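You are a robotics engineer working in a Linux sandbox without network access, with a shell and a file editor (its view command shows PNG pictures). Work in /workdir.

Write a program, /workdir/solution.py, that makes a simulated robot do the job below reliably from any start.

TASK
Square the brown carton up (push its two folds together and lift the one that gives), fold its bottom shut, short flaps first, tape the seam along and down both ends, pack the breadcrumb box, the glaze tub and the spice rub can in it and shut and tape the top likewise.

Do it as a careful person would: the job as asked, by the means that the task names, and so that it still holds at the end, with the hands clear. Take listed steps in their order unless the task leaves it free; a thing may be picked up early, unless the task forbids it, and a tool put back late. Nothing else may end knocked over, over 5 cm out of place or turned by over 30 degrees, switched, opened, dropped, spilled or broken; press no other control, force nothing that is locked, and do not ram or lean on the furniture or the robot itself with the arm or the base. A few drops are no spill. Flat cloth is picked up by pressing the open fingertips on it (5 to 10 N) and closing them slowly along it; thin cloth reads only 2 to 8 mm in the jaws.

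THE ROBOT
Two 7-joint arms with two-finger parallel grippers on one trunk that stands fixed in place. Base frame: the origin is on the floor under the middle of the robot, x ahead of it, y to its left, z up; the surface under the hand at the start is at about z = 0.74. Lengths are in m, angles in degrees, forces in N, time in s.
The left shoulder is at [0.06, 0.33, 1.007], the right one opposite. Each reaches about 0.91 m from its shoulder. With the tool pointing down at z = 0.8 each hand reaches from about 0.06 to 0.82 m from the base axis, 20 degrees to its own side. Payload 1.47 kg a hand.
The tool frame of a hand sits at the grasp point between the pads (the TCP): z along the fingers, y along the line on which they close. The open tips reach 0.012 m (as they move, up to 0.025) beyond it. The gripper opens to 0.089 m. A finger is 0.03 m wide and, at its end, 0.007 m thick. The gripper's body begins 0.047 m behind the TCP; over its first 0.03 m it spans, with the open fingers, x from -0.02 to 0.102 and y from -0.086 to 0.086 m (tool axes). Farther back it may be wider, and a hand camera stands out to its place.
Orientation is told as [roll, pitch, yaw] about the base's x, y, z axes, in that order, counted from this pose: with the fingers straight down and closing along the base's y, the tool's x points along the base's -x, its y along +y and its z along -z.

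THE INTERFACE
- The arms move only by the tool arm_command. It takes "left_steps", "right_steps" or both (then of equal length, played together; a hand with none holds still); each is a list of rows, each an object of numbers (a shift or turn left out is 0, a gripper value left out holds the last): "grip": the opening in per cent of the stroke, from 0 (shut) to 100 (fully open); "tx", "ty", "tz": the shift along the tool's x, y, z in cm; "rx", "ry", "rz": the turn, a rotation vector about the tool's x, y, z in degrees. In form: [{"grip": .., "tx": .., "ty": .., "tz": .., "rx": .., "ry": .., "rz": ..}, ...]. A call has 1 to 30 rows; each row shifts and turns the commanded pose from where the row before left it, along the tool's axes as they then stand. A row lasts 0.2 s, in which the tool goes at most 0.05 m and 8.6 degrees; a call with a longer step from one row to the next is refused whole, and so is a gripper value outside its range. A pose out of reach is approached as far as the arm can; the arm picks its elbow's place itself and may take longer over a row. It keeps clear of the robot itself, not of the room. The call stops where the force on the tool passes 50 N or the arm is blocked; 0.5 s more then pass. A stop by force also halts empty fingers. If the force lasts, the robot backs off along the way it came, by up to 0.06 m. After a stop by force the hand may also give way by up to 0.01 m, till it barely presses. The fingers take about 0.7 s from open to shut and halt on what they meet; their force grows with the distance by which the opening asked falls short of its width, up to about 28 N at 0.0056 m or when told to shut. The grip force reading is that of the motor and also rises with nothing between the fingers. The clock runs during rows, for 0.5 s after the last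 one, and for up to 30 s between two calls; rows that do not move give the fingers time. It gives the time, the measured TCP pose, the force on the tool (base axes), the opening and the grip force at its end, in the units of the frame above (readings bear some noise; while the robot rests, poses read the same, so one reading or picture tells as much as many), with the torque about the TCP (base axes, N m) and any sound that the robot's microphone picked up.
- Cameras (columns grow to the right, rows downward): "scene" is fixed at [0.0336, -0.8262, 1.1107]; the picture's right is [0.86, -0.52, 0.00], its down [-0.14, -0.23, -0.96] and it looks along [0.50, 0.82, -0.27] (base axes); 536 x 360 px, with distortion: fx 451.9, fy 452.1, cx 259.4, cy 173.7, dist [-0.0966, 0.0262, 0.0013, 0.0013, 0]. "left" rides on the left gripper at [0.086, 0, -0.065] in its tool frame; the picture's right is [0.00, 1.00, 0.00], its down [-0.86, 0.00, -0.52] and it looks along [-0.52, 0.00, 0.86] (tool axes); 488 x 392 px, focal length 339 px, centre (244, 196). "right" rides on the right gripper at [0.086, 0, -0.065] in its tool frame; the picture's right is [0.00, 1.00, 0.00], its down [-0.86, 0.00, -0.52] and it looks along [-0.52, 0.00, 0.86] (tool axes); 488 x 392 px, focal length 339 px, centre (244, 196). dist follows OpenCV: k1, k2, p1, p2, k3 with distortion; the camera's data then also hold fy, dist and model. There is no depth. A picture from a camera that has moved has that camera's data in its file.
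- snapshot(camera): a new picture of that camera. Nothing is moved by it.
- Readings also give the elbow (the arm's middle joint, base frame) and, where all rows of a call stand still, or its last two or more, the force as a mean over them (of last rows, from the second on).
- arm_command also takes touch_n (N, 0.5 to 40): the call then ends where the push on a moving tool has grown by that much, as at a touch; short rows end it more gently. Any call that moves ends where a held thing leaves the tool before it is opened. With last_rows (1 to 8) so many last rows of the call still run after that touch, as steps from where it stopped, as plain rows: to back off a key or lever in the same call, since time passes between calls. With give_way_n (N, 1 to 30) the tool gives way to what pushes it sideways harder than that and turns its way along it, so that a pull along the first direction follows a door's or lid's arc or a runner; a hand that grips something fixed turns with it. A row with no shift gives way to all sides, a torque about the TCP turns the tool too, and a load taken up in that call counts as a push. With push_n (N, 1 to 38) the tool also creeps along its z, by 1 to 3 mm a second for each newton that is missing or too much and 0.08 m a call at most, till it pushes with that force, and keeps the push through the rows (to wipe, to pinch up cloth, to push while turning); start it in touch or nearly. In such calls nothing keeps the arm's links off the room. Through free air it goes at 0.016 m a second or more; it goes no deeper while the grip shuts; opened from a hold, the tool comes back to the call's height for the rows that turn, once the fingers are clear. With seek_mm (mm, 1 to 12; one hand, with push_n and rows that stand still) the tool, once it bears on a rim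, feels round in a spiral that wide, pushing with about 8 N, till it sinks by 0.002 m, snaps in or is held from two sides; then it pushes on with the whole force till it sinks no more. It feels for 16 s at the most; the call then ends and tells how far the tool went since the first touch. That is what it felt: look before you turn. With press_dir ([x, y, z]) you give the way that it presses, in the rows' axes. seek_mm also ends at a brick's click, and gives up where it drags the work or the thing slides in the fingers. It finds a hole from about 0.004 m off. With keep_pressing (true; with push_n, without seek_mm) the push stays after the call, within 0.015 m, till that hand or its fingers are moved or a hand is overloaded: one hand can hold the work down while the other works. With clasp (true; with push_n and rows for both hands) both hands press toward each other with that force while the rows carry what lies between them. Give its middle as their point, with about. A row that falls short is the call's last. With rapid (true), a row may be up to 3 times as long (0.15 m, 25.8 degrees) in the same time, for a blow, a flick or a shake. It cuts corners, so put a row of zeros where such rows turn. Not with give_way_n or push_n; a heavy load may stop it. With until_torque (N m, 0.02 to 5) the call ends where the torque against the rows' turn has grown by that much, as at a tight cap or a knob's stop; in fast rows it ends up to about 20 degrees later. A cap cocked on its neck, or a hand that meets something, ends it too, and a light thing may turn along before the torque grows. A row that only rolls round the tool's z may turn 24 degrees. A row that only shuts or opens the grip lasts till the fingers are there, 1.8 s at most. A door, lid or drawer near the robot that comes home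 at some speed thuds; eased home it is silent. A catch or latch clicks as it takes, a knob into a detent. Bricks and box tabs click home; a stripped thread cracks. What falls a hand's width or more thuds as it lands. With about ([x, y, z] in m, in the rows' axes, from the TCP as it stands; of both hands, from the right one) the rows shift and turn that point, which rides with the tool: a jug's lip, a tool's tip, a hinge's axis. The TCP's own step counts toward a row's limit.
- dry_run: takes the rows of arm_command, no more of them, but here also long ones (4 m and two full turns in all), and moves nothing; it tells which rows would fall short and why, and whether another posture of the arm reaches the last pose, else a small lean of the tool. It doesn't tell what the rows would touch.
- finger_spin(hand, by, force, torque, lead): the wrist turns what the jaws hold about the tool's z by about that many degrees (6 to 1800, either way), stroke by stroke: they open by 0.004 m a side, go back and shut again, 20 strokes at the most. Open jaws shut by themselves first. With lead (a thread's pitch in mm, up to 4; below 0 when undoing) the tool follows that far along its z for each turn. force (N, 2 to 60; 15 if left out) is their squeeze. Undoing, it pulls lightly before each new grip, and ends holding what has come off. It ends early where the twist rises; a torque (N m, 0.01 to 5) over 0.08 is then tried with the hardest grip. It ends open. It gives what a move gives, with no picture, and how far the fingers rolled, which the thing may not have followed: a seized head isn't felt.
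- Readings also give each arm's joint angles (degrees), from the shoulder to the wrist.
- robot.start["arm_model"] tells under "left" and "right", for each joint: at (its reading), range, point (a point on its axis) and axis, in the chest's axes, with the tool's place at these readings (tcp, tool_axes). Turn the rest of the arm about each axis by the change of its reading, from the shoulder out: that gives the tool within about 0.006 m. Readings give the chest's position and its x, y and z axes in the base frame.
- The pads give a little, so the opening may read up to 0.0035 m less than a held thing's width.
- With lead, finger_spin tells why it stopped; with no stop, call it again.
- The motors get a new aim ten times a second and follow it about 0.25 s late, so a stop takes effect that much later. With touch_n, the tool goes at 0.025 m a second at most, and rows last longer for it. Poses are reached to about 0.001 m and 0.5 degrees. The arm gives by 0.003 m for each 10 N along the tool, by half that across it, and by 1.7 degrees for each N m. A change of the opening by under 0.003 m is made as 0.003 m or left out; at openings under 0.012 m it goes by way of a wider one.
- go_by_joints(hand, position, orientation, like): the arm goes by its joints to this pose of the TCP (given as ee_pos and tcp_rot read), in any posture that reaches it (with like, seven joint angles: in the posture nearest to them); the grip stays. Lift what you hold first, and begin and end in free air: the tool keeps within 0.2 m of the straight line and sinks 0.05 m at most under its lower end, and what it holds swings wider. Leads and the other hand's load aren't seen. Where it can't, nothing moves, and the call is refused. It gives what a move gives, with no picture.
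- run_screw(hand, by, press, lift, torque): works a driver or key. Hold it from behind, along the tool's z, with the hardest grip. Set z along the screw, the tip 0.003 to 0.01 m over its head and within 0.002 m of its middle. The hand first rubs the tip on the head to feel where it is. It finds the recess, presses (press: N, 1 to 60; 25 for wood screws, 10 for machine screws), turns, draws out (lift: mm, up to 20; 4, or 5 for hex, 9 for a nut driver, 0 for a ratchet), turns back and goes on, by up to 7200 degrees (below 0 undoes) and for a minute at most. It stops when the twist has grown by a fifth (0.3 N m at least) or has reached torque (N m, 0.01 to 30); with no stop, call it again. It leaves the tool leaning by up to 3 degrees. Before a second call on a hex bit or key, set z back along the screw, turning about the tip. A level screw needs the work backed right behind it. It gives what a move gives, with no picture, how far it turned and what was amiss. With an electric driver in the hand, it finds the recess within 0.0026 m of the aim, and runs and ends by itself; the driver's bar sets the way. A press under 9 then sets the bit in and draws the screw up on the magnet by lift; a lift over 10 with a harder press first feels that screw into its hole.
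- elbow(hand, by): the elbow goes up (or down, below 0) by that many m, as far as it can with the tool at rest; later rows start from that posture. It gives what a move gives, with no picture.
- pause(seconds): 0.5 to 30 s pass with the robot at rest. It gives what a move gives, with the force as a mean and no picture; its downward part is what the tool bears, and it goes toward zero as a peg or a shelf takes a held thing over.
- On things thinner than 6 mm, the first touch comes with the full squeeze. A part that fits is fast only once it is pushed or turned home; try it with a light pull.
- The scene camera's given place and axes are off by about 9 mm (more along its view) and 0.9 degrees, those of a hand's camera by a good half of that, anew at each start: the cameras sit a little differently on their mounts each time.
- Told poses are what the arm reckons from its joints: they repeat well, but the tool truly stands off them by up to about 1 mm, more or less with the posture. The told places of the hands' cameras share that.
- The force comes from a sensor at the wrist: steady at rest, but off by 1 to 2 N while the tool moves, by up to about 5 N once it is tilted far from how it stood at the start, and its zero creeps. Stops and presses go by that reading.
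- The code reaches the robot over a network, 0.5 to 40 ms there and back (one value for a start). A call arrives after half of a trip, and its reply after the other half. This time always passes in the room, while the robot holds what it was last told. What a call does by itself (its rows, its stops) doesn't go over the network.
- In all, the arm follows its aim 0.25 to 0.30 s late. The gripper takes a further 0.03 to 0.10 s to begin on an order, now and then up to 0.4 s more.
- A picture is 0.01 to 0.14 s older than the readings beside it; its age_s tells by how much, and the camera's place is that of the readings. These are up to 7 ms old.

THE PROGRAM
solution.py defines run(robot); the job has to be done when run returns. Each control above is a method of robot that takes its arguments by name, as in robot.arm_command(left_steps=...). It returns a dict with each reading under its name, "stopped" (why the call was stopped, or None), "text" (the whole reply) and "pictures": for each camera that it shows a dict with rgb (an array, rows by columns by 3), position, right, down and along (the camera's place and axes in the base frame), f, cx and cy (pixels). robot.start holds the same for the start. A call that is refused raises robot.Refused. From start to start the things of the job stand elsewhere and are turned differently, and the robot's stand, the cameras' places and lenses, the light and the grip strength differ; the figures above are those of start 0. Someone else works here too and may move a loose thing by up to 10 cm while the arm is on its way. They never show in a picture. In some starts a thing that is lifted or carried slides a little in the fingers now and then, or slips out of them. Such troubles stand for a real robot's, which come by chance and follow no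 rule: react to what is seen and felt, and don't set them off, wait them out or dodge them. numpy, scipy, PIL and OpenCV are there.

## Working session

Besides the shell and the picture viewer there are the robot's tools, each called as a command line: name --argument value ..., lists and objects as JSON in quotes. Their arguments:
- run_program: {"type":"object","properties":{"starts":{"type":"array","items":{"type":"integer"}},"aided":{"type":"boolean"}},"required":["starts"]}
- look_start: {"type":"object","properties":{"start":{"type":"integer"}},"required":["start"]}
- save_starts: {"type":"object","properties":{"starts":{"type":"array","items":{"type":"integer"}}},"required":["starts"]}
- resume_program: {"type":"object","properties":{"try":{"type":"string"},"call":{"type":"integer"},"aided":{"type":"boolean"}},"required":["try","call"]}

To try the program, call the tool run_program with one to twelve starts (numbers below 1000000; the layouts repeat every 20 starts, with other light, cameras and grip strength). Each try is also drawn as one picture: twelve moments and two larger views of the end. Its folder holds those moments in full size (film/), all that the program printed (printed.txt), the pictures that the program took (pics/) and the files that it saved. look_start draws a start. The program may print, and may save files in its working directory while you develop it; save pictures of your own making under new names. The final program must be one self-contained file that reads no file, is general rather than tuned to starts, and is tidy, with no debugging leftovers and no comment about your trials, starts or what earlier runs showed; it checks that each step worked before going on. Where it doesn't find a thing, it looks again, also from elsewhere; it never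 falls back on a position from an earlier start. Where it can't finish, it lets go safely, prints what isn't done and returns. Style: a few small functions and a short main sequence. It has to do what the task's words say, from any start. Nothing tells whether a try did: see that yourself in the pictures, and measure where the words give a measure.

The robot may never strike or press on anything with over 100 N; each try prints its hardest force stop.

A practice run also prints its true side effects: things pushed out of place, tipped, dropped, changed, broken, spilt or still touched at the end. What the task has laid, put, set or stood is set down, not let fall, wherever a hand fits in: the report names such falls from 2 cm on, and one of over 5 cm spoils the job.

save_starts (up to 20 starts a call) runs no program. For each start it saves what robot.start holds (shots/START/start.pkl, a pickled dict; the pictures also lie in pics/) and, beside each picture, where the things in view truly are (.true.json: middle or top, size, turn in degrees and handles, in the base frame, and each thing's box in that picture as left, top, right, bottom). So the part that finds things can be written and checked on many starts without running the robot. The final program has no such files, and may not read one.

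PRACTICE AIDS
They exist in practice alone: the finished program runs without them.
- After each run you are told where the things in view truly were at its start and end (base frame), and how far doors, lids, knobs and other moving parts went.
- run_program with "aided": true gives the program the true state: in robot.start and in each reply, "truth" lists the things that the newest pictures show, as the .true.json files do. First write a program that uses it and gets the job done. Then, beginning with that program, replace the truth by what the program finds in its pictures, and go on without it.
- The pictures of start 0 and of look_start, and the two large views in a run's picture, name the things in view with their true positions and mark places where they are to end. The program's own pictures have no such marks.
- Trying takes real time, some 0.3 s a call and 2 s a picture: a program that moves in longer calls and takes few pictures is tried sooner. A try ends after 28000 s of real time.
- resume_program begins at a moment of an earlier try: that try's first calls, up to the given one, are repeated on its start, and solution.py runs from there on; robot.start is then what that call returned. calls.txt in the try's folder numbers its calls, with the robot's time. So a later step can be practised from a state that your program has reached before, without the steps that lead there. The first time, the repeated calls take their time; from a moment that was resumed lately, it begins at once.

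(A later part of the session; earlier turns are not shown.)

```bash
cd /workdir; cat src/1_*.py src/2_*.py src/3_*.py
```

```text
"""Squares a flat carton, tapes its bottom, packs three goods in it and tapes its top."""
import itertools
from collections import Counter
from contextlib import contextmanager, suppress
from typing import NamedTuple

import cv2
import numpy as np
from scipy.optimize import least_squares, minimize
from scipy.spatial.transform import Rotation

X, Y, Z = np.eye(3)
HANDS = ("left", "right")
SIDE = {"left": 1, "right": -1}
TOOL_DOWN = np.diag([-1.0, 1.0, -1.0])
TABLE = 0.74
CRUISE = 1.08           # height at which the hands pass over everything
TIP = 0.0244            # reach of the shut fingertips beyond the TCP
FINGER = 0.015          # half the width of a finger
STROKE = 0.089
ATTEMPTS = 5


class Trouble(Exception):
    """A step did not work out."""


# ---------------------------------------------------------------- geometry

def vec(*values):
    return np.array(values, float)


def unit(v):
    return v / np.linalg.norm(v)


def turn(axis, degrees):
    return Rotation.from_rotvec(unit(axis) * degrees, degrees=True).as_matrix()


def toward(a, b, degrees):
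    """The direction a, swung by an angle toward the direction b across it."""
    return a * np.cos(np.radians(degrees)) + b * np.sin(np.radians(degrees))


def frame(z, x):
    """Tool axes with the fingers along z and the camera on the side of x."""
    z = unit(z)
    x = unit(x - z * (x @ z))
    return np.column_stack([x, np.cross(z, x), z])


def ramp(value, start, end):
    return float(np.clip((value - start) / (end - start), 0, 1))


class Pose(NamedTuple):
    p: np.ndarray
    R: np.ndarray

    def moved(self, shift):
        return Pose(self.p + shift, self.R)

    def at_height(self, z):
        return Pose(vec(*self.p[:2], z), self.R)

    def turn_to(self, other):
        return Rotation.from_matrix(self.R.T @ other.R).as_rotvec(degrees=True)

    def blend(self, other, k):
        part = Rotation.from_rotvec(self.turn_to(other) * k, degrees=True).as_matrix()
        return Pose(self.p + (other.p - self.p) * k, self.R @ part)

    def steps_to(self, other, step, degrees=8):
        return max(1, int(np.ceil(max(np.linalg.norm(other.p - self.p) / step,
                                      np.linalg.norm(self.turn_to(other)) / degrees))))

    def line_to(self, other, count):
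        return [self.blend(other, (i + 1) / count) for i in range(count)]


def backed(pose, distance):
    return pose.moved(-distance * pose.R[:, 2])


def tool_at(point, R, offset):
    """The pose that puts a point given in the tool frame at a place."""
    return Pose(point - R @ offset, R)


# ---------------------------------------------------------------- arms

MOST_STRAIN = 30
POLE = vec(-0.11, 0)        # stands on the robot's stand, behind the arms
PARKED = Pose(vec(0.5, 0.28, 1.25), frame(-Z, -Y))      # the left hand, out of the right one's way


class Arm:
    """Kinematics of one arm, used to pick a posture that suits a whole path."""

    def __init__(self, start, hand):
        model, chest = start["arm_model"][hand], np.array(start["chest position"])
        self.side = SIDE[hand]
        self.zero = np.array(model["at"])
        self.low, self.high = np.array(model["range"]).T
        self.points = np.array(model["point"]) + chest
        self.axes = [unit(np.array(axis)) for axis in model["axis"]]
        self.skews = [np.cross(np.eye(3), axis) for axis in self.axes]
        self.tool = Pose(np.array(model["tcp"]) + chest,
                         Rotation.from_matrix(np.array(model["tool_axes"]).T).as_matrix())
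        self.wall = max(0.48, (self.points[3] + 0.1 * self.axes[3])[1] + 0.05)     # the wall on the left is no nearer

    def forward(self, joints):
        """The tool's pose, and a point on each joint's axis with its direction."""
        R, shift, points, axes = np.eye(3), np.zeros(3), [], []
        for axis, point, skew, angle in zip(self.axes, self.points, self.skews, np.radians(joints - self.zero)):
            points.append(R @ point + shift)
            axes.append(R @ axis)
            part = np.eye(3) + np.sin(angle) * skew + (1 - np.cos(angle)) * skew @ skew
            shift, R = shift + R @ (point - part @ point), R @ part
        return Pose(R @ self.tool.p + shift, R @ self.tool.R), np.array(points), np.array(axes)

    def solve(self, goal, joints, stride=0.07):
        """The joints that the arm would settle in at a pose, or None."""
        for _ in range(30):
            pose, points, axes = self.forward(joints)
            error = np.r_[goal.p - pose.p, 0.3 * pose.R @ np.radians(pose.turn_to(goal))]
            if np.linalg.norm(error) < 3e-4:
                return joints
            J = np.vstack([np.cross(axes, pose.p - points).T, 0.3 * axes.T])
            change = J.T @ np.linalg.solve(J @ J.T + 1e-5 * np.eye(6), error)
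            joints = np.clip(joints + np.degrees(change) * min(1, stride / np.abs(change).max()), self.low, self.high)
        return None

    def strain(self, joints):
        """Grows near joint limits, in awkward postures and near the wall, the pole or the other shoulder."""
        _, points, axes = self.forward(joints)
        elbow, housing = points[3], points[3] + 0.1 * axes[3]
        forearm = np.vstack([housing, points[5] + self.side * np.outer((0.15, 0.25, 0.34), axes[4])])
        excess = [*(22 - np.minimum(joints - self.low, self.high - joints)) / 7,
                  (abs(joints[2]) - 55 - abs(joints[1]) / 2) / 18,
                  (35 - joints[3]) / 10, (joints[3] - 155) / (4 if self.side > 0 else 12),
                  (28 - joints[5]) / 8,
                  (1.2 - elbow[2]) / 0.1, (0.27 - self.side * elbow[1]) / 0.06,
                  (housing[1] + 0.085 - self.wall) / 0.009,
                  (0.16 - np.linalg.norm(forearm[:, :2] - POLE, axis=1).min()) / 0.014,
                  (0.225 - np.linalg.norm(points[5:, :2] - points[0, :2] * (1, -1), axis=1).min()) / 0.008]
        return float(np.sum(np.maximum(excess, 0) ** 2))

    def path_strain(self, joints, path, enough):
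        """The most strain on a path from a posture at its start; endless once it is more than enough."""
        poses, worst = path[:1], 0
        for pose in path[1:]:
            if poses[-1].steps_to(pose, 0.02, 6) > 1 or pose is path[-1]:
                poses += poses[-1].line_to(pose, poses[-1].steps_to(pose, 0.05, 12))
        for pose in poses:
            joints = self.solve(pose, joints)
            worst = np.inf if joints is None else max(worst, self.strain(joints))
            if worst > enough:
                return np.inf
        return worst

    def legs(self, start, end):
        """Postures that lead from one to another while the tool stays near the straight line."""
        a, b, middle = (self.forward(joints)[0].p for joints in (start, end, (start + end) / 2))
        count = int(np.sqrt(np.linalg.norm(middle - (a + b) / 2) / 0.05)) + 1
        legs = []
        for k in np.arange(1, count) / count:
            joints = start + (end - start) * k
            for _ in range(6):
                pose, points, axes = self.forward(joints)
                J = np.cross(axes, pose.p - points).T
                joints = joints + 0.7 * np.degrees(np.linalg.pinv(J) @ (a + (b - a) * k - pose.p))
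            legs.append(joints)
        return legs + [end]

    def swing_strain(self, start, end):
        stops = [start] + self.legs(start, end)
        on_way = stops[1:-1] + [(a + b) / 2 for a, b in zip(stops, stops[1:])]
        return max(0, max(map(self.strain, on_way)) - self.strain(start)) / 2 + np.abs(end - start).max() / 400

    def postures(self, path, now):
        """Postures at a path's first pose as (strain, joints), the easiest first."""
        dx, dy, _ = path[0].p - self.points[0]
        heading = -self.side * np.degrees(np.arctan2(dy, dx))
        seeds = [now] + [vec(heading - swivel, 15, swivel, 120, 0, 60, roll)
                         for swivel in (0, 15, 30, -15, 45, -30, 60, -45, 80, -65, 100) for roll in (0, -110, 110)]
        found, least = [], MOST_STRAIN
        for joints in (self.solve(path[0], seed, 0.4) for seed in seeds):
            if joints is not None and all(np.abs(joints - other).max() > 5 for _, other in found):
                strain = self.path_strain(joints, path, least + 2)
                found.append((strain + self.swing_strain(now, joints) if strain < np.inf else strain, joints))
                least = min(least, found[-1][0])
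        return sorted((item for item in found if item[0] < MOST_STRAIN), key=lambda item: item[0])


class Hands:
    """Both hands: keeps the last readings and turns paths of poses into rows."""

    def __init__(self, robot):
        self.robot = robot
        self.arms = {hand: Arm(robot.start, hand) for hand in HANDS}
        self.reading = robot.start
        self.aim = {hand: self.pose(hand) for hand in HANDS}
        self.clear = dict.fromkeys(HANDS, CRUISE)       # the height from which a hand is free to leave
        self.carrying = {}          # the least opening at which a hand still has its load
        self.holding_down = set()
        self.heard = Counter()

    @property
    def free(self):
        return [hand for hand in HANDS if hand not in self.carrying and hand not in self.holding_down]

    def pose(self, hand):
        R = Rotation.from_euler("xyz", self.reading[hand + "_tcp_rot"], degrees=True).as_matrix()
        return Pose(np.array(self.reading[hand + "_ee_pos"]), R @ TOOL_DOWN)

    def force(self, hand):
        return np.array(self.reading[hand + "_wrist_force"])

    def width(self, hand):
        return self.reading[hand + "_grip_width"]

    def joints(self, hand):
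        return np.array(self.reading[hand + "_joint angles"])

    def note(self, reply, aims=()):
        """Takes in a call's reply and checks the loads; gives why the call was stopped."""
        self.reading, stop = reply, reply["stopped"] or ""
        self.heard.update(reply["text"].partition("heard: ")[2].partition("\n")[0].split(", "))
        self.aim.update({hand: self.pose(hand) for hand in HANDS} if stop else aims)
        for hand, least in list(self.carrying.items()):
            if self.width(hand) < least:
                del self.carrying[hand]
                raise Trouble(f"a thing slipped out of the {hand} hand")
        if stop and "as much as was asked" not in stop and "held thing left" not in stop:
            raise Trouble(f"the arm was stopped: {stop}")
        return stop

    def rows(self, hand, poses, grip):
        rows = []
        for a, b in zip([self.aim[hand]] + poses, poses):
            values = np.r_[100 * a.R.T @ (b.p - a.p), a.turn_to(b)]
            rows.append(dict(zip(("tx", "ty", "tz", "rx", "ry", "rz"), map(float, values))))
            if grip is not None:
                rows[-1]["grip"] = float(grip[hand] if isinstance(grip, dict) else grip)
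        return rows

    def sample(self, paths, step):
        """Cuts paths into rows, so that the hands reach their waypoints together."""
        poses = {hand: [self.aim[hand]] for hand in paths}
        for i in range(max(map(len, paths.values()), default=0)):
            goals = {hand: path[min(i, len(path) - 1)] for hand, path in paths.items()}
            count = max(poses[hand][-1].steps_to(goal, step) for hand, goal in goals.items())
            for hand, goal in goals.items():
                poses[hand] += poses[hand][-1].line_to(goal, count)
        return part(poses, 1)

    def move(self, paths, step=0.045, grip=None, **options):
        """Follows {hand: waypoints}; tells whether an asked-for touch ended the move."""
        todo = self.sample(paths, step)
        pushes = {hand: [self.aim[hand]] for hand in self.holding_down - set(paths)}
        while any(todo.values()):
            batch = part(todo, 0, 30)
            steps = {hand + "_steps": self.rows(hand, poses, grip) for hand, poses in batch.items()}
            stop = self.note(self.robot.arm_command(**steps, **options), {hand: batch[hand][-1] for hand in batch})
            if stop:
                self.move(pushes)       # a stop also ends the push of a hand that stands still
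            if "as much as was asked" in stop:
                return True
            if stop:        # fingers that leave a pressed flap count as losing a thing: go on from there
                gaps = [[self.aim[hand].steps_to(pose, 0.001, 0.5) for pose in batch[hand]] for hand in batch]
                todo = self.sample(part(todo, int(np.argmin(np.sum(gaps, axis=0)))), step * 1.05)
            else:
                todo = part(todo, 30)
                self.check_arrival(paths)
        return False

    def check_arrival(self, hands):
        """A row that is out of reach for one hand ends the call for both."""
        if "out of reach" in self.reading["text"]:
            short = max(self.aim[hand].steps_to(self.pose(hand), 0.015, 5) for hand in hands)
            self.aim.update({hand: self.pose(hand) for hand in hands})
            if short > 1:
                raise Trouble("a hand fell short of its aim")

    def wait(self, seconds):
        self.note(self.robot.pause(seconds=seconds))

    def shift(self, hand, by, **options):
        return self.move({hand: [self.aim[hand].moved(by)]}, **options)

    def take(self, hand, least, most):
        """Shuts the fingers and checks that they hold something of the right width."""
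        self.shift(hand, 0, grip=0)
        if not least <= self.width(hand) <= most:
            self.release(hand, 0.025)
            raise Trouble(f"the {hand} hand did not get hold")
        self.carrying[hand] = least

    def release(self, hand, by):
        self.carrying.pop(hand, None)
        self.shift(hand, 0, grip=100 * min(1, (self.width(hand) + by) / STROKE))

    def press(self, hand, direction, newtons, reach, free=None, give=0.0004):
        """Creeps along a direction until the hand pushes that much harder than when free, or its load pries it open."""
        start, free = self.aim[hand].p, self.force(hand) if free is None else free
        pried = self.width(hand) + (0.0006 if hand in self.carrying else STROKE)
        while (missing := newtons - (free - self.force(hand)) @ direction) > 0.5 and self.width(hand) < pried:
            if (self.aim[hand].p - start) @ direction > reach:
                raise Trouble(f"the {hand} hand felt nothing to press on")
            self.shift(hand, direction * np.clip(missing * give, 0.001, 0.002 + 2.5 * give))

    def let_go(self):
        """Sets down what is carried and takes both hands away."""
        for hand in list(self.carrying):
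            self.move({hand: [self.aim[hand].at_height(TABLE + 0.03)]}, touch_n=4)
            self.release(hand, 0.012)
        self.holding_down.clear()
        low = [hand for hand in HANDS if self.aim[hand].p[2] < self.clear[hand] - 0.01]
        with suppress(Trouble):
            self.move({hand: [backed(self.aim[hand], 0.03)] for hand in low}, step=0.015)
        self.withdraw()

    def withdraw(self):
        """Takes the free hands straight up and over to their own sides."""
        paths = {hand: [pose.at_height(max(self.clear[hand], pose.p[2])), aside(hand, pose)]
                 for hand, pose in self.aim.items()
                 if hand in self.free and np.linalg.norm(aside(hand, pose).p - pose.p) > 0.01}
        try:
            self.move(paths)
        except Trouble:     # the way up is barred
            if self.move(part(paths, 1), touch_n=10):
                raise

    def swing(self, hand, path):
        """Goes by the joints to a path's first pose, in the posture that suits the whole path."""
        arm = self.arms[hand]
        for strain, joints in arm.postures(path, self.joints(hand))[:6]:
            try:
                for leg in arm.legs(self.joints(hand), joints):
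                    self.go_by_joints(hand, arm.forward(leg)[0], leg)
            except self.robot.Refused:
                continue
            if arm.path_strain(self.joints(hand), path, strain + 3) < np.inf:       # it may end in another posture
                return
        raise Trouble(f"the {hand} arm has no posture for its next path")

    def go_by_joints(self, hand, pose, joints):
        angles = Rotation.from_matrix(pose.R @ TOOL_DOWN).as_euler("xyz", degrees=True)
        self.reading = self.robot.go_by_joints(hand=hand, position=pose.p.tolist(),
                                               orientation=angles.tolist(), like=joints.tolist())
        if self.note(self.reading, {hand: self.pose(hand)}):
            raise Trouble(f"the {hand} arm was stopped on its way")

    def effort(self, hand, path):
        postures = self.arms[hand].postures(round_trip(hand, path), self.joints(hand))
        return postures[0][0] if postures else np.inf

    def ready(self, paths, grip=None):
        """Brings hands from above to the first poses of their paths."""
        self.withdraw()
        if "left" in set(self.free) - set(paths):
            if max(pose.p[1] for pose in paths["right"]) > self.aim["left"].p[1] - 0.22:
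                self.swing("left", [PARKED])
        trips = {hand: round_trip(hand, path) for hand, path in paths.items()}
        for hand, trip in trips.items():
            self.swing(hand, trip)
            self.clear[hand] = trip[1].p[2]
        self.move(part(trips, 1, 3), grip=grip)


def part(paths, start, stop=None):
    return {hand: path[start:stop] for hand, path in paths.items()}


def aside(hand, pose):
    """A pose at cruising height, with the fingers turned down, that leaves the middle to the other hand."""
    y = np.clip(pose.p[1], 0.03, 0.28) if hand == "left" else min(pose.p[1], -0.33)
    upright = Rotation.align_vectors([-Z], [pose.R[:, 2]])[0].as_matrix()
    return Pose(vec(np.clip(pose.p[0], 0.42, 0.5), y, max(CRUISE, pose.p[2])), upright @ pose.R)


def round_trip(hand, path):
    """A path with the ways to it and from it, at the height of its higher end."""
    entering, leaving = (pose.at_height(max(path[0].p[2], path[-1].p[2])) for pose in (path[0], path[-1]))
    return [aside(hand, entering), entering, *path, leaving, aside(hand, leaving)]

# ---------------------------------------------------------------- cameras

CAMERA_PLACE = vec(0.086, 0, -0.065)
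CAMERA_AXES = np.column_stack([Y, unit(vec(-0.8566, 0, -0.516)), unit(vec(-0.516, 0, 0.8566))])


def eye_pose(eye, target, heading):
    """The tool pose whose camera looks from eye at target, the picture's top toward a heading."""
    along, up = unit(target - eye), toward(X, Y, heading)
    down = -unit(up - along * (up @ along))
    return tool_at(eye, np.column_stack([np.cross(down, along), down, along]) @ CAMERA_AXES.T, CAMERA_PLACE)


class View:
    """A hand camera's picture, with the camera's place corrected for its mount."""

    def __init__(self, hand, picture, mount):
        self.hand, self.picture = hand, picture
        self.rgb = np.asarray(picture["rgb"])
        self.f, self.centre = picture["f"], vec(picture["cx"], picture["cy"])
        self.masks = {}
        self.remount(mount)

    def remount(self, mount):
        told = np.array([self.picture[key] for key in ("right", "down", "along")])
        self.position = self.picture["position"] + mount[:3] @ told
        self.axes = Rotation.from_rotvec(mount[3:]).as_matrix().T @ told

    def project(self, points):
        local = (points - self.position) @ self.axes.T
        return self.f * local[..., :2] / np.maximum(local[..., 2:], 0.02) + self.centre - 0.5

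    def covers(self, point):
        return np.all(np.abs(self.project(point) - self.centre) < self.centre)

    def sample(self, layer, grid):
        """The values of a layer of this picture at a grid of points in the room."""
        pixels = self.project(np.array(grid)).astype(np.float32)
        return cv2.remap(layer, pixels, None, cv2.INTER_LINEAR, borderMode=cv2.BORDER_REPLICATE)

    def rays(self, pixels):
        flat = (np.asarray(pixels) + 0.5 - self.centre) / self.f
        return np.column_stack([flat, np.ones(len(flat))]) @ self.axes

    def on_level(self, pixels, z):
        rays = self.rays(pixels)
        return self.position + rays * ((z - self.position[2]) / np.minimum(rays[:, 2], -0.05))[:, None]


def match_features(views):
    """Pixels that show the same spot, for every pair of views."""
    sift, matcher = cv2.SIFT_create(contrastThreshold=0.02), cv2.BFMatcher()
    found = []
    for view in views:
        grey = cv2.cvtColor(view.rgb, cv2.COLOR_RGB2GRAY)
        points, marks = sift.detectAndCompute(cv2.normalize(grey, None, 0, 255, cv2.NORM_MINMAX), None)
        if len(points) > 10:
            found.append((view, np.array([point.pt for point in points]) - 0.25, marks))
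    pairs = []
    for (a, spots_a, marks_a), (b, spots_b, marks_b) in itertools.combinations(found, 2):
        good = [m for m, n in matcher.knnMatch(marks_a, marks_b, k=2) if m.distance < 0.75 * n.distance]
        if len(good) > 8 and np.linalg.norm(a.position - b.position) > 0.04:
            pairs.append((a, b, spots_a[[m.queryIdx for m in good]], spots_b[[m.trainIdx for m in good]]))
    return pairs


def triangulate(a, b, pixels_a, pixels_b):
    """Where the rays of two views meet, and by how many pixels they miss each other."""
    u, v, base = a.rays(pixels_a), b.rays(pixels_b), b.position - a.position
    normal = np.cross(u, v)
    size = np.maximum(np.linalg.norm(normal, axis=1), 1e-6)
    s = np.sum(np.cross(base, v) * normal, axis=1) / size ** 2
    t = np.sum(np.cross(base, u) * normal, axis=1) / size ** 2
    miss = a.f * (normal @ base) / size / np.hypot(s, t)
    return (a.position + u * s[:, None] + b.position + v * t[:, None]) / 2, miss


def calibrate(views):
    """Finds how each camera sits on its mount; also gives the spots that the views agree on."""
    spread = np.tile([0.005, 0.005, 0.012, 0.01, 0.01, 0.01], 2)

    def misses(values, pairs):
        for view in views:
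            view.remount((values * spread).reshape(2, 6)[HANDS.index(view.hand)])
        return np.concatenate([triangulate(*pair)[1] / 0.3 for pair in pairs] + [values])

    def sound(pair, limit):
        points, miss = triangulate(*pair)
        keep = (np.abs(miss) < limit) & (points[:, 2] > TABLE - 0.06) & (points[:, 2] < TABLE + 0.3)
        return (*pair[:2], pair[2][keep], pair[3][keep])

    values, pairs = np.zeros(12), match_features(views)
    for limit in (25, 4, 1.2):
        kept = [sound(pair, limit) for pair in pairs]
        values = least_squares(misses, values, args=(kept,), loss="soft_l1").x
        misses(values, kept)
    for hand in HANDS:
        if sum(len(pair[2]) for pair in kept if hand in (pair[0].hand, pair[1].hand)) < 40:
            raise Trouble(f"the {hand} camera saw too little to be calibrated")
    return dict(zip(HANDS, (values * spread).reshape(2, 6))), np.vstack([triangulate(*pair)[0] for pair in kept])
```

```bash
cd /workdir; cat src/4_*.py src/5_*.py
```

```text
# ---------------------------------------------------------------- shapes and finding them

HALF_LONG, HALF_WIDE = 0.109, 0.0788        # outer faces of the squared carton
LONG_HINGE, SHORT_HINGE = 0.051, 0.047      # the flaps' creases, from the middle of the walls
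FLAP, CARD = 0.076, 0.0035
CARTON = "carton"
OPEN, SHUT = (0, 0), (90, 90)               # angles of the short and the long flaps of one end


class Shape(NamedTuple):
    """How a thing looks."""
    name: str
    colour: str
    period: int         # the turn after which it looks the same
    solids: list        # convex parts that show the colour
    foot: object = None  # of a body under them that may show it or bear a label

    def mark(self, place):
        """The middle of its first part."""
        return place.point(*self.solids[0].mean(axis=0))


class Place(NamedTuple):
    x: float
    y: float
    heading: float

    @property
    def along(self):
        return toward(X, Y, self.heading)

    @property
    def across(self):
        return toward(X, Y, self.heading + 90)

    def point(self, along=0.0, across=0.0, z=0.0):
        return vec(self.x, self.y, z) + along * self.along + across * self.across

    def facing(self, heading):
        """The same place, told from the end that points nearer to a heading."""
        return self._replace(heading=heading + (self.heading - heading + 90) % 180 - 90)

    def distance(self, other):
        """How far a point 0.1 m from the middle moves between two places, at most."""
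        return np.hypot(self.x - other.x, self.y - other.y) + 0.1 * np.radians(abs(self.heading - other.heading))


def block(xs, ys, zs):
    return np.array(list(itertools.product(xs, ys, zs)), float)


def disc(x, y, z, radius):
    return np.array([vec(x, y, z) + radius * toward(X, Y, angle) for angle in range(0, 360, 15)])


def carton_shape(upper, lower, height, stance=np.eye(3)):
    """The squared carton: its flaps' angles at both ends, the height of its middle and how it is tipped."""
    solids = []
    walls = ((X, HALF_LONG, 0.075, SHORT_HINGE), (Y, HALF_WIDE, 0.107, LONG_HINGE))
    for (kind, (axis, half, width, hinge)), side in itertools.product(enumerate(walls), (1, -1)):
        out = side * axis
        along, middle = np.cross(Z, out), out * (half - CARD / 2)
        card = (-CARD / 2, CARD / 2)
        solids.append(middle + block((-width, width), card, (-hinge, hinge)) @ [along, out, Z])
        for end, angle in ((Z, upper[kind]), (-Z, lower[kind])):
            axes = [along, toward(out, end, angle), toward(end, -out, angle)]
            solids.append(middle + end * hinge + block((0.003 - width, width - 0.003), card, (0, FLAP)) @ axes)
    period = 180 if upper == lower or stance[2, 2] > 0.5 else 360
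    return Shape(CARTON, "brown", period, [solid @ stance.T + Z * height for solid in solids])


FLAT = Shape(CARTON, "brown", 180, [block((-0.181, 0.181), (-0.05, 0.05), (TABLE, TABLE + 0.008)),
                                      block((-0.178, 0.178), (-0.126, 0.126), (TABLE, TABLE + 0.009))])
GUN = Shape("tape gun", "red", 360, [disc(0.0363, 0.009, TABLE + 0.059, 0.035),
                                     block((-0.151, -0.027), (-0.028, -0.006), (TABLE + 0.015, TABLE + 0.043))])
GUN_OVER = GUN._replace(solids=[disc(0.038, -0.007, TABLE + 0.052, 0.038)[14:23],      # with its plate up
                                block((-0.151, -0.037), (0.007, 0.029), (TABLE + 0.007, TABLE + 0.035))])
BOX = Shape("breadcrumb box", "yellow", 180, [block((-0.0475, 0.0475), (-0.026, 0.026), (TABLE, TABLE + 0.04))])
TUB = Shape("glaze tub", "red", 15, [disc(0, 0, TABLE + 0.043, 0.027)], disc(0, 0, TABLE, 0.021))
CAN = Shape("spice rub can", "green", 15, [disc(0, 0, TABLE + 0.036, 0.026)], disc(0, 0, TABLE, 0.026))
GOODS = (BOX, TUB, CAN)


def tints(view):
    """Red over green and green over blue as logarithms, zero for grey, and the brightness."""
    picture = cv2.GaussianBlur(view.rgb.astype(np.float32), (0, 0), 0.8) + 4
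    red, green, blue = np.log(picture).transpose(2, 0, 1)
    a, b, light = red - green, green - blue, picture.mean(axis=2)
    grey = (light > 70) & (light < 245) & (np.abs(a - 0.02) < 0.12) & (np.abs(b - 0.06) < 0.14)
    if grey.mean() < 0.02:
        return a, b, light
    return a - np.median(a[grey]), b - np.median(b[grey]), light


def blobs(mask, least):
    outlines = cv2.findContours(mask.astype(np.uint8), cv2.RETR_EXTERNAL, cv2.CHAIN_APPROX_SIMPLE)[0]
    return [outline for outline in outlines if cv2.contourArea(outline) > least]


def colour_map(view, colour):
    """1 where a view shows the colour, -1 where it does not and 0 where that is unclear or the fingers are."""
    if colour not in view.masks:
        a, b, light = tints(view)
        if colour == "brown":
            warm = a + b > np.interp(light, (40, 110, 180), (0.4, 0.28, 0.2))
            mask = warm & (a > 0.04) & (a - b < 0.25) & (b - a < 0.33) & (light > 22)
        else:
            tinted = {"red": (a > 0.3) & (a - b > 0.28), "green": (a < -0.11) & (b > -0.03),
                      "yellow": b - np.maximum(a, 0) > np.interp(light, (150, 220), (0.2, 0.07))}[colour] & (light > 35)
            mask = np.zeros(light.shape, np.uint8)
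            for outline in blobs(cv2.morphologyEx(tinted.astype(np.uint8), cv2.MORPH_CLOSE, np.ones((5, 5))), 40):
                solid = cv2.contourArea(outline) > 0.5 * cv2.contourArea(cv2.convexHull(outline))
                cv2.fillPoly(mask, [cv2.convexHull(outline) if solid or colour != "red" else outline], 1)
        _, parts = cv2.connectedComponents(((light < 80) & (mask == 0)).astype(np.uint8))
        fingers = np.isin(parts, parts[-1][parts[-1] > 0])
        fingers[:len(parts) // 2] = False
        unclear = (light > 225) | (colour == "brown") & ((a < -0.11) | (a + b > 0.2))     # glare, goods, tape, tan floor
        hidden = cv2.dilate(fingers.astype(np.uint8), np.ones((5, 5))) | unclear & (mask == 0)
        view.masks[colour] = cv2.GaussianBlur(np.float32(np.where(hidden, 0, 2.0 * mask - 1)), (0, 0), 1.5)
    return view.masks[colour]


def silhouette(view, shape, place):
    """2 where the shape's colour must show in a view and 1 where it may."""
    canvas = np.zeros(view.rgb.shape[:2], np.uint8)
    axes = np.array([place.along, place.across, Z])
    body = [] if shape.foot is None else [(np.vstack([shape.foot, *shape.solids]), 1)]
    for solid, value in body + [(solid, 2) for solid in shape.solids]:
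        corners = view.project(solid @ axes + place.point())
        cv2.fillConvexPoly(canvas, cv2.convexHull(np.int32(corners * 16)), value, shift=4)
    return canvas


def overlap(views, shape, place):
    """Pixels of the right colour less those of a wrong one; a view that misses the thing counts little."""
    total = 0
    for view in views:
        colours, mask = colour_map(view, shape.colour), silhouette(view, shape, place)
        score = float(colours[mask == 2].sum() + np.maximum(colours[mask == 1], 0).sum() / 2)
        total += max(score, score / 8)
    return total


def likeness(views, shape, place):
    """Near 1 where the shape's silhouette is filled with its colour and the rim round it is not."""
    inside, rim = [], []
    for view in views:
        colours, mask = colour_map(view, shape.colour), silhouette(view, shape, place)
        near, far = (cv2.dilate(mask, np.ones((size, size))) > 0 for size in (5, 15))
        inside.append(colours[mask == 2])
        rim.append(-colours[far > near])
    means = [part.sum() / (np.abs(part).sum() + 100) for part in map(np.concatenate, (inside, rim))]
    return sum(means) / 2


def refine(views, shape, guess):
    scale = vec(0.01, 0.01, 4 * (shape.period > 15))
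    result = minimize(lambda d: 3 * d @ d - overlap(views, shape, Place(*(guess + d * scale))), np.zeros(3),
                      method="Nelder-Mead",
                      options=dict(initial_simplex=np.vstack([np.zeros(3), np.eye(3)]), xatol=0.03, fatol=np.inf))
    return Place(*(guess + result.x * scale))


def guesses(views, shape, heading):
    """Places that put the shape on a blob of its colour, turned the way that covers most."""
    anchors = [np.mean(solid, axis=0) for solid in ([np.vstack(shape.solids)] if shape.name == CARTON else shape.solids)]
    size = np.prod(np.sort(np.ptp(np.vstack(shape.solids), axis=0))[1:])
    level, spots = anchors[0][2], []
    for view in views:
        least = 0.08 * size * (view.f / (view.position[2] - level + 0.1)) ** 2
        for outline in blobs(colour_map(view, shape.colour) > 0.5, least):
            moments = cv2.moments(outline)
            spot = view.on_level([vec(moments["m10"], moments["m01"]) / moments["m00"]], level)[0]
            if 0.15 < spot[0] < 0.85 and abs(spot[1]) < 0.65 and all(np.linalg.norm(spot - s) > 0.025 for s in spots):
                spots.append(spot)
    headings = heading + np.arange(-shape.period / 2, shape.period / 2, 15)
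    return [max((Place(*(spot - turn(Z, h) @ anchor)[:2], h) for h in headings for anchor in anchors),
                key=lambda place: overlap(views, shape, place)) for spot in spots]


def best_fit(views, shapes, starts):
    """The shape and the place that explain the views best, as (likeness, shape, place)."""
    places = [(shape, refine(views, shape, refine(views, shape, start))) for shape in shapes for start in starts]
    return max([(likeness(views, *fit), *fit) for fit in places], key=lambda fit: fit[0], default=(0, None, None))


def seam_line(view, place, top):
    """The place nearby that lies best on the thin line between the shut flaps, and that line's contrast."""
    light, alongs = np.log(tints(view)[2]), np.arange(-0.09, 0.1, 0.006)

    def contrast(spot):
        middles = spot.point(z=top) + np.outer(alongs, spot.along)
        left, line, right = view.sample(light, [middles + spot.across * off for off in (-0.003, 0, 0.003)])
        return np.minimum(np.abs(line - left), np.abs(line - right)).clip(0, 0.25).mean()

    spots = [Place(*place.point(0, shift)[:2], place.heading + twist)
             for shift in np.arange(-0.016, 0.016, 0.0005) for twist in np.arange(-7, 7, 0.4)]
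    return max((contrast(spot), spot) for spot in spots)[::-1]

# ---------------------------------------------------------------- what is on the table

OUTLOOKS = {"left": [((0.45, 0.12, 1.25), (0.62, -0.05), -80), ((0.42, 0.16, 1.25), (0.46, 0.14), 0),
                     ((0.45, 0.22, 1.2), (0.58, -0.08), 60)],
            "right": [((0.45, -0.26, 1.25), (0.62, -0.15), 80), ((0.42, -0.3, 1.25), (0.46, -0.28), 0),
                      ((0.45, -0.36, 1.2), (0.58, -0.1), -60)]}
FOOTPRINTS = {GUN.name: [(0.04, 0.01, 0.064), (-0.05, -0.017, 0.02), (-0.12, -0.017, 0.02), (0.13, -0.04, 0.03)],
              BOX.name: [(along, 0, 0.03) for along in (-0.024, 0, 0.024)],
              TUB.name: [(0, 0, 0.027)], CAN.name: [(0, 0, 0.026)]}
TABLE_MIDDLE = Place(0.45, 0, 0)
LEAFLET_LEAN = 0.58


class Leaflet(NamedTuple):
    """The leaning sheet of instructions behind the work."""
    line: np.ndarray    # x = a * y + b along its foot
    left_end: float

    def foot(self, y):
        return np.polyval(self.line, y)

    def gap(self, point):
        """How far a point lies before it or to its left."""
        x, y, z = point
        return max(self.foot(y) + LEAFLET_LEAN * (z - TABLE) - x, y - self.left_end)


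def find_leaflet(spots):
    """Fits it to the spots that are seen above the things."""
    x, y, z = spots[spots[:, 2] > TABLE + 0.07].T
    if len(x) < 20:
        return Leaflet(vec(0, 1), 0)
    foot = x - LEAFLET_LEAN * (z - TABLE)
    line = vec(0, np.median(foot))
    for scale in (0.03, 0.005):
        line = least_squares(lambda line: np.polyval(line, y) - foot, line, loss="cauchy", f_scale=scale).x
    return Leaflet(line, y[np.abs(np.polyval(line, y) - foot) < 0.005].max() + 0.04)


def table_end(view):
    """The y of the first sharp fall in brightness toward the left, where the table meets the wall."""
    ys = np.arange(0.44, 0.68, 0.002)
    light = view.sample(tints(view)[2], [[(x, y, TABLE) for x in np.arange(0.36, 0.6, 0.005)] for y in ys])
    fall = np.median(np.log(light[:-5] / light[5:]), axis=1)
    return ys[np.argmax(fall > 0.6 * max(fall.max(), 0.08)) + 4]


class Scene:
    """Where the things were last seen, and the room that they leave."""

    def __init__(self, hands):
        self.hands = hands
        self.mounts = dict.fromkeys(HANDS, np.zeros(6))
        self.shapes = {shape.name: shape for shape in (FLAT, GUN, *GOODS)}
        self.places = {}
        self.leaflet = None
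        self.gun_home = None        # where the tape gun was taken from, until it is back there
        self.taped = set()          # the ends of the carton that have a whole strip

    def view(self, hand):
        return View(hand, self.hands.robot.snapshot(camera=hand)["pictures"][hand], self.mounts[hand])

    def views_from(self, outlooks):
        views = []
        for hand in self.hands.free:
            self.hands.withdraw()
            for eye, target, heading in outlooks.get(hand, ()):
                pose = eye_pose(vec(*eye), vec(*target, TABLE), heading)
                if self.hands.arms[hand].postures([pose, aside(hand, pose)], self.hands.joints(hand)):
                    self.hands.swing(hand, [pose, aside(hand, pose)])
                    views.append(self.view(hand))
        return views

    def survey(self):
        pictures, left = self.hands.robot.start["pictures"], self.hands.arms["left"]
        for hand, y in (("right", -0.28), ("left", 0.18)):
            self.hands.swing(hand, [Pose(vec(0.47, y, 1.13), frame(-Z, -Y))])
        views = [self.view("left")] + [View(hand, pictures[hand], self.mounts[hand]) for hand in HANDS]
        views += self.views_from(OUTLOOKS)
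        self.mounts, spots = calibrate(views)
        left.wall = max(left.wall, table_end(views[0]))
        self.leaflet = find_leaflet(spots)
        for shape in (FLAT, GUN, *GOODS):
            if not self.identify(views, [shape]):
                self.find(shape)

    def identify(self, views, shapes):
        """Notes where the views show a thing and which of some shapes it has; tells whether they show it."""
        name = shapes[0].name
        known = self.places.get(name)
        twins = [self.shapes[other].mark(place) for other, place in self.places.items()     # the tub and the gun's hub
                 if other != name and self.shapes[other].colour == shapes[0].colour]
        fit, shape, place = best_fit(views, shapes, [known] if known else [])
        for candidate in shapes if fit < 0.9 else ():
            for start in guesses(views, candidate, known.heading if known else -90):
                score, _, spot = best_fit(views, [candidate], [start])
                if (score > fit + 0.01 and any(view.covers(spot.point(z=TABLE)) for view in views)
                        and all(np.linalg.norm(candidate.mark(spot) - twin) > 0.05 for twin in twins)):
                    fit, shape, place = score, candidate, spot
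        if fit > 0.75:
            self.shapes[name], self.places[name] = shape, place
        return fit > 0.75

    def find(self, *shapes):
        """Looks at where a thing was, then all over the table; gives the shape that it has."""
        x, y, _ = self.places.get(shapes[0].name, TABLE_MIDDLE)
        eyes = {"left": np.clip(y + 0.2, 0, 0.2), "right": np.clip(y - 0.2, -0.4, -0.2)}
        near = {hand: [((max(x - 0.04, 0.3), eyes[hand], 1.26), (x + 0.02, y), 60 * SIDE[hand])] for hand in HANDS}
        if not self.identify(self.views_from(near), shapes):
            views = self.views_from(OUTLOOKS)
            one_sided = [[view for view in views if view.hand == hand] for hand in HANDS]       # the carton may hide it
            if not any(self.identify(some, shapes) for some in (views, *one_sided) if some):
                raise Trouble(f"the {shapes[0].name} was not found")
        return self.shapes[shapes[0].name]

    def still_there(self, name, hands, correct=False):
        """Tells whether some hands see a thing at its place, which a good view may correct a little."""
        known = self.places[name]
        fit, shape, place = best_fit([self.view(hand) for hand in hands], [self.shapes[name]], [known])
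        if correct and fit > 0.88 and place.distance(known) < 0.012:
            self.places[name] = Place(*np.mean([place, known], axis=0))
        return fit > 0.5 and np.linalg.norm(shape.mark(place) - shape.mark(known)) < 0.012

    def approach(self, name, plan, height, grip):
        """Lowers hands by feel to the start of the paths planned for a thing's place, looking before and after."""
        earlier = None
        for _ in range(4):
            known = self.places[name]
            confirmed = earlier is not None and earlier.distance(known) < 0.006
            paths = {hand: [path[0].at_height(height)] + path for hand, path in plan(known).items()}
            self.hands.ready(paths, grip)
            if self.still_there(name, paths, correct=True) or confirmed:
                starts = part(plan(self.places[name]), 0, 1)
                self.hands.move(starts, step=0.02, touch_n=5)
                short = max(np.linalg.norm(self.hands.aim[hand].p - start.p) for hand, (start,) in starts.items())
                if short < 0.004 and (self.still_there(name, paths) or confirmed):
                    return self.places[name]
            earlier = known
            self.find(self.shapes[name])
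        raise Trouble(f"the hands did not get to the {name}")

    @contextmanager
    def making(self, wanted):
        """Looks after the work inside, however it ends, whether the carton has taken the shape wanted."""
        before = self.shapes[CARTON]
        try:
            yield
        except Trouble as trouble:
            print(f"Broke off: {trouble}.")
            self.hands.let_go()
        if self.find(wanted, before) is not wanted:
            raise Trouble("the carton has not taken its new shape")

    def room(self, point):
        """The distance from a point on the table to the tape gun or the nearest good."""
        return min(np.linalg.norm(point - self.places[name].point(along, across)) - radius
                   for name, discs in FOOTPRINTS.items() if name in self.places for along, across, radius in discs)

    def roomiest(self, places, wanted):
        """The first of some places at which points (along, across) have the room wanted, else the best."""
        def spare(point, room):
            return min(self.room(point), self.leaflet.foot(point[1]) - point[0], room) - room

        return max(places, key=lambda place: min(spare(place.point(u, v), room) for u, v, room in wanted))

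    def spots(self, gap, farthest, heading, best_y=-0.112):
        """Places at a distance before the leaflet, which keeps them off the table's edge."""
        ys = sorted(np.arange(best_y + 0.05, -0.225, -0.01), key=lambda y: abs(y - best_y + 0.002))
        spots = [(min(farthest, self.leaflet.foot(y) - gap), y) for y in ys]
        return [Place(x, y, heading(x, y)) for x, y in spots]

    def squaring_spot(self):
        wanted = [(u, v, 0.01) for u in (-0.22, -0.18, -0.14, 0.11) for v in (-0.03, 0.03)]
        wanted += [(u, v, 0.02) for u in (-0.11, 0.11) for v in (-0.12, -0.06, 0.06, 0.12)]
        return self.roomiest(self.spots(0.22, 0.52, lambda x, y: -90), wanted)

    def folding_spot(self):
        """Where the carton has a short flap toward each hand and leaves room to pick up the goods."""
        wanted = [(u, v, room) for u, room in ((-0.11, 0.085), (0.11, 0.02)) for v in (-0.08, 0, 0.08)]
        return self.roomiest(self.spots(0.24, 0.47, lambda x, y: -90), wanted)

    def taping_spot(self, leftmost):
        """Where the tape gun fits behind the carton and its handle passes the right shoulder."""
        best_y = np.interp(self.leaflet.foot(-0.06), (0.58, 0.66), (leftmost, -0.112))
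        places = self.spots(0.21, 0.495, lambda x, y: -167 - 90 * (x - 0.44) + 100 * (y + 0.11), best_y)
        return self.roomiest(places, [(0, 0, 0.165)])
```

```bash
cd /workdir; cat src/6_*.py src/8_*.py
```

```text
# ---------------------------------------------------------------- paths of the hands

LONG_WALL, SHORT_WALL = 0.21, 0.15                  # from crease to crease
ON_FLAPS = TABLE + LONG_HINGE + FLAP - 0.001        # height of the walls' middle, standing on open flaps
ON_BOTTOM = TABLE + LONG_HINGE + CARD / 2           # the same on the shut bottom
GUN_GRIP = vec(-0.036, -0.017, TABLE + 0.029)       # where the handle is held, in the gun's frame
ROLLER = vec(0.177, 0.034, 0)                       # the roller's axis in the frame of the holding tool
ROLLER_RADIUS = 0.012
HUB = vec(0.072, -0.026, -0.03)                     # the middle of the tape roll's face, in the same frame
PADS = vec(0, 0, 0.01)                              # the gun sags about this point


def pinch_poses(place, angle, slope, gap):
    """Shut fingertips on the two folds, with the walls at an angle and the lower long wall sloping."""
    u, steep = place.along, angle - slope
    down = toward(u, -Z, slope)
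    diagonal = LONG_WALL * down + SHORT_WALL * toward(u, Z, steep)
    left = place.point(z=TABLE + 0.005 + LONG_WALL * np.sin(np.radians(slope))) - u * (diagonal @ u) / 2
    out = unit(diagonal) * (gap + 0.001 + 0.001 * ramp(angle, 0, 90))
    tilts = max(min(2 * slope, 30), steep - 48), -np.clip(min(angle - 5, 88 - steep), 0, 15)
    overlaps = 0.0035 + 0.006 * ramp(angle, 35, 75), 0.0035 + 0.004 * ramp(angle, 0, 3)
    return {hand: tool_at(fold, frame(toward(-Z, u, tilt), place.across), vec(0, 0.007 * SIDE[hand], TIP - overlap))
            for hand, fold, tilt, overlap in zip(HANDS, (left - out, left + diagonal + out), tilts, overlaps)}


def squaring_paths(start, end, gap):
    """Opens the flat carton between its folds, bends it past square and lays it on a long wall."""
    def level(angle):
        opposite, beside = SHORT_WALL * toward(Y, X, angle)[:2]
        return (np.degrees(np.arctan2(opposite, LONG_WALL + beside)) - 5) * ramp(angle, 25, 60)

    states = [(angle, level(angle)) for angle in [1, 3, 5, 7, *range(10, 137, 3), 137]]
    turning = np.array([states[-1], (128, 28), (116, 11), (106, 6), (95, 6)])
    states += [tuple(a + (b - a) * k) for a, b in zip(turning, turning[1:]) for k in np.linspace(0.2, 1, 5)]
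    poses, peak = [], 0
    for angle, slope in states:
        peak = max(peak, angle)
        share = vec(ramp(peak, 30, 90), ramp(peak, 50, 130), ramp(peak, 50, 120))
        place = Place(*(start + np.subtract(end, start) * share))
        poses.append(pinch_poses(place, angle, slope, gap - 0.003 * ramp(peak, 30, 10)))
    return by_hand(poses)


def by_hand(poses):
    return {hand: [pose[hand] for pose in poses] for hand in poses[0]}


def tipping(start, end, heights, lift):
    """Poses of the carton's middle while its near end is tipped up and it goes from place to place."""
    motions = []
    for k in np.linspace(0, 1, 16):
        place = Place(*(start + np.subtract(end, start) * vec(k, k, ramp(k, 0.2, 1))))
        z = TABLE + lift + toward(X, Y, 90 * k)[:2] @ (np.array(heights) - TABLE)
        motions.append(Pose(place.point(z=z), turn(Z, place.heading) @ turn(X, -90 * k)))
    return [motions[0].at_height(heights[0])] + motions + [motions[-1].at_height(heights[1])]


def carried(motions, grasp):
    """The poses of a hand that rides with a body, grasp being its pose at the first motion."""
    first = motions[0]
    offset, R = first.R.T @ (grasp.p - first.p), first.R.T @ grasp.R
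    return [Pose(motion.p + motion.R @ offset, motion.R @ R) for motion in motions]


def clasp_grasp(place, hand, half_width, z, pitch):
    """Two fingertips against one of the carton's side walls."""
    inward = place.along * SIDE[hand]
    R = frame(toward(toward(-Z, place.across, pitch), inward, 46), -inward)
    return tool_at(place.point(z=z) - inward * half_width, R, vec(-FINGER, 0, 0.019))


def fold_pose(hinge, inward, angle, radius, lean, face=1):
    """A shut fingertip on a flap's outer (face 1) or inner face (-1), the hand leaning outward."""
    R = frame(toward(-Z, inward, lean), -inward)
    normal = face * toward(-inward, Z, angle)
    tip = hinge + radius * toward(Z, inward, angle) + normal * (0.002 + FINGER * abs(R[:, 0] @ normal))
    return tool_at(tip, R, vec(0, 0, TIP))


def sweep(start, end, step=6):
    return np.linspace(start, end, int(abs(end - start) / step) + 2)


def flap_paths(inward, middle, half, start, stop, lean, face=1):
    """Each hand on one of two facing flaps; inward is the way that the left hand's flap folds."""
    paths = {}
    for hand in HANDS:
        way = inward * SIDE[hand]
        paths[hand] = [fold_pose(middle - way * (half - CARD / 2), way, angle, 0.052, lean, face)
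                       for angle in sweep(start, stop)]
    return paths


def long_flap_paths(place, height, start, stop, lean, face=1):
    return flap_paths(place.across, place.point(z=height + LONG_HINGE), HALF_WIDE, start, stop, lean, face)


def backing_paths(place, height):
    """Each hand's finger comes to rest inside a long wall, by its crease."""
    paths = {}
    for hand in HANDS:
        inward = place.across * SIDE[hand]
        pose = fold_pose(place.point(z=height + LONG_HINGE) - inward * (HALF_WIDE - CARD / 2), inward, 0, -0.003, 0, -1)
        paths[hand] = [pose.moved(inward * 0.01 + Z * 0.017), pose.moved(inward * 0.01), pose]
    return paths


def edge_flap_path(place, height, hand, angles):
    """Folds a long flap by bearing down on its top edge, which keeps the carton from sliding, then on its face."""
    inward, roll = place.across * SIDE[hand], 30 * (hand == "left")
    hinge = place.point(z=height + LONG_HINGE) - inward * (HALF_WIDE - CARD / 2)
    poses = []
    for angle in angles:
        on_face = fold_pose(hinge, inward, angle, 0.052, 38)
        on_edge = tool_at(hinge + FLAP * toward(Z, inward, angle) - Z * 0.002, on_face.R, vec(0, 0, TIP))
        poses.append(Pose(on_edge.blend(on_face, ramp(angle, 20, 66)).p, on_face.R @ turn(Z, roll)))
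    return poses


def seam_pose(place, top):
    """Two fingertips on the shut long flaps, one on each side of the seam near its end."""
    return tool_at(place.point(0.075, z=top), frame(toward(-Z, -place.along, 26), place.along), vec(0, 0, 0.02))


def seam_path(place, top):
    """From the seam up and out of the tape gun's way."""
    pose = seam_pose(place, top)
    return [pose, pose.moved(Z * 0.05), pose.moved(Z * 0.08 - place.across * 0.18)]


def steadying_pose(place, top):
    """Two fingertips on the left long flap, out of the way of the tape gun."""
    R = frame(toward(-Z, place.across, 40), -place.across)
    return tool_at(place.point(-0.02, -0.063, top), R, vec(FINGER, 0, 0.019))


def gun_lift(place):
    """From the grasp, tips the gun up over the foot of its roller: held level it would sag in the fingers."""
    poses, foot = [], ROLLER + vec(0.007, 0.01, GUN_GRIP[2] - TABLE)
    for angle in range(0, 51, 10):
        R = turn(toward(place.along, place.across, 35), angle) @ frame(-Z, place.along)
        drawn_in = X * max(0, place.x - 0.455) * angle / 50
        poses.append(Pose(place.point(*GUN_GRIP[:2], TABLE - (R @ foot)[2]) - drawn_in, R))
    return poses + [poses[-1].at_height(1)]


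def fetching_path(gun, side, carton, home, unwind):
    """Lifts the gun by its handle's end till it hangs, swings its nose ahead and lays it down with its hub up."""
    laying = []
    for angle in range(70, -1, -10):
        back, up, _ = 0.275 * toward(X, Y, angle)
        spot = home.point(0.15 - back + 0.04 * angle / 70, GUN_GRIP[1], GUN_GRIP[2] + up + 0.03 * (angle == 70))
        laying.append(Pose(spot, frame(toward(-Z, home.along, 50 * angle / 70), home.along)))
    grip = gun.point(-0.125, GUN_GRIP[1] * side, GUN_GRIP[2] + 0.003)
    grasp = Pose(grip, frame(toward(-Z, unit(carton.point(z=grip[2]) - grip), 20), gun.along * side))
    twist = (gun.heading - home.heading + 90 * (1 - side)) % 360 - unwind
    hanging = [Pose(laying[0].p, frame(-Z, toward(home.along, home.across, angle))) for angle in sweep(twist, 0, 45)]
    freed = grasp.moved(vec(0, np.clip(home.y - gun.y, -0.13, 0), 0.008))      # from the carton
    return [grasp, freed, Pose(freed.at_height(laying[0].p[2]).p, hanging[0].R), *hanging, *laying]


def gun_pose(place, along, z, elevation, sag):
    """Holds the gun over the seam with its roller at a spot and the handle raised from the way it goes."""
    R = frame(np.cross(place.along, Z), -toward(place.along, Z, elevation))
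    return tool_at(place.point(along, z=z) + R @ (PADS - ROLLER), R @ turn(Y, sag), PADS)


def gun_sag(before, after, tool):
    """How far the gun's nose has sunk in the fingers between two views of the red hub; tool is the first one's."""
    face = HUB - PADS + np.array([np.outer(np.arange(0.022, 0.047, 0.0005), toward(Y, -X, angle))
                                  for angle in range(-10, 125, 5)])

    def redness(view):
        a, b, _ = tints(view)
        return cv2.GaussianBlur(np.clip(a - b, -0.1, 0.3), (0, 0), 2)

    def look(layer, angle):
        return before.sample(layer, tool.p + (face @ turn(Y, angle) + PADS) @ tool.R.T)

    wanted, layer = look(redness(before), 0), redness(after)
    return min(np.arange(-15, 30, 0.5), key=lambda angle: np.abs(look(layer, angle) - wanted).mean())


def taping_legs(place, top, sag=0):
    """The gun's way as named legs: the roller comes from the right, runs up the far wall, along and down."""
    wall = HALF_LONG + ROLLER_RADIUS
    legs = {"come": [(-wall - 0.014, 0.06, 95), (-wall - 0.014, -0.052, 95)],
            "up": [(-wall, -0.052, 95), (-wall, 0, 95), (-wall, 0.014, 95), (-0.116, 0.022, 95)],
            "half": [(-0.106, 0.012, 95), (-0.03, 0.011, 90)],
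            "on": [(-0.03, 0.012, 90), (0.03, 0.01, 75), (0.1, 0.007, 48), (0.113, 0.007, 46), (0.128, 0.008, 45),
                   (0.134, -0.012, 45)],
            "down": [(wall, -0.012, 45), (wall, -0.054, 45), (wall, -0.054, 53)],
            "leave": [(wall + 0.03, -0.054, 56), (wall + 0.04, 0.07, 58)]}
    poses = {name: [gun_pose(place, along, top + z, elevation, sag) for along, z, elevation in leg]
             for name, leg in legs.items()}
    beside = gun_pose(place, -0.08, max(top + 0.06, 0.93), 80, sag).moved(place.across * 0.2)
    poses["come"].insert(0, beside)
    poses["leave"].append(beside)
    return poses


def packing_path(good, place, heading, goal):
    """From a good's top over the flaps into the carton; the hand is tilted so that it fits in there.

    The headings are those of the hand's camera."""
    poses, start = [], place._replace(heading=heading)
    tips = good.solids[0][:, 2].max() - (0.008 if good is CAN else 0.012)
    for k in np.linspace(0, 1, 8):
        spot = Place(*(start + np.subtract(goal, start) * k))
        R = frame(toward(-Z, spot.along, 14 if good is BOX else -12), spot.along)
        poses.append(tool_at(spot.point(z=tips), R, vec(0, 0, 0.02)))
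    high = [pose.moved(Z * 0.2) for pose in poses]
    return [poses[0], *high, poses[-1].moved(-Z * 0.005), high[-1]]


def attempt(scene, name, step, *arguments):
    """Does a step, and again after letting go if it goes wrong; tells whether it worked."""
    for count in range(ATTEMPTS):
        try:
            if count:
                scene.hands.let_go()
            step(scene, *arguments)
            return True
        except (Trouble, scene.hands.robot.Refused) as trouble:
            print(f"Trying to {name}: {trouble}.")
    return False


def run(robot):
    scene = Scene(Hands(robot))
    for done, entry in enumerate(JOB):
        if not attempt(scene, *entry):
            print("Not done:", "; ".join(name for name, *_ in JOB[done:]))
            break
    attempt(scene, "take the hands away", lambda scene: scene.hands.let_go())
```

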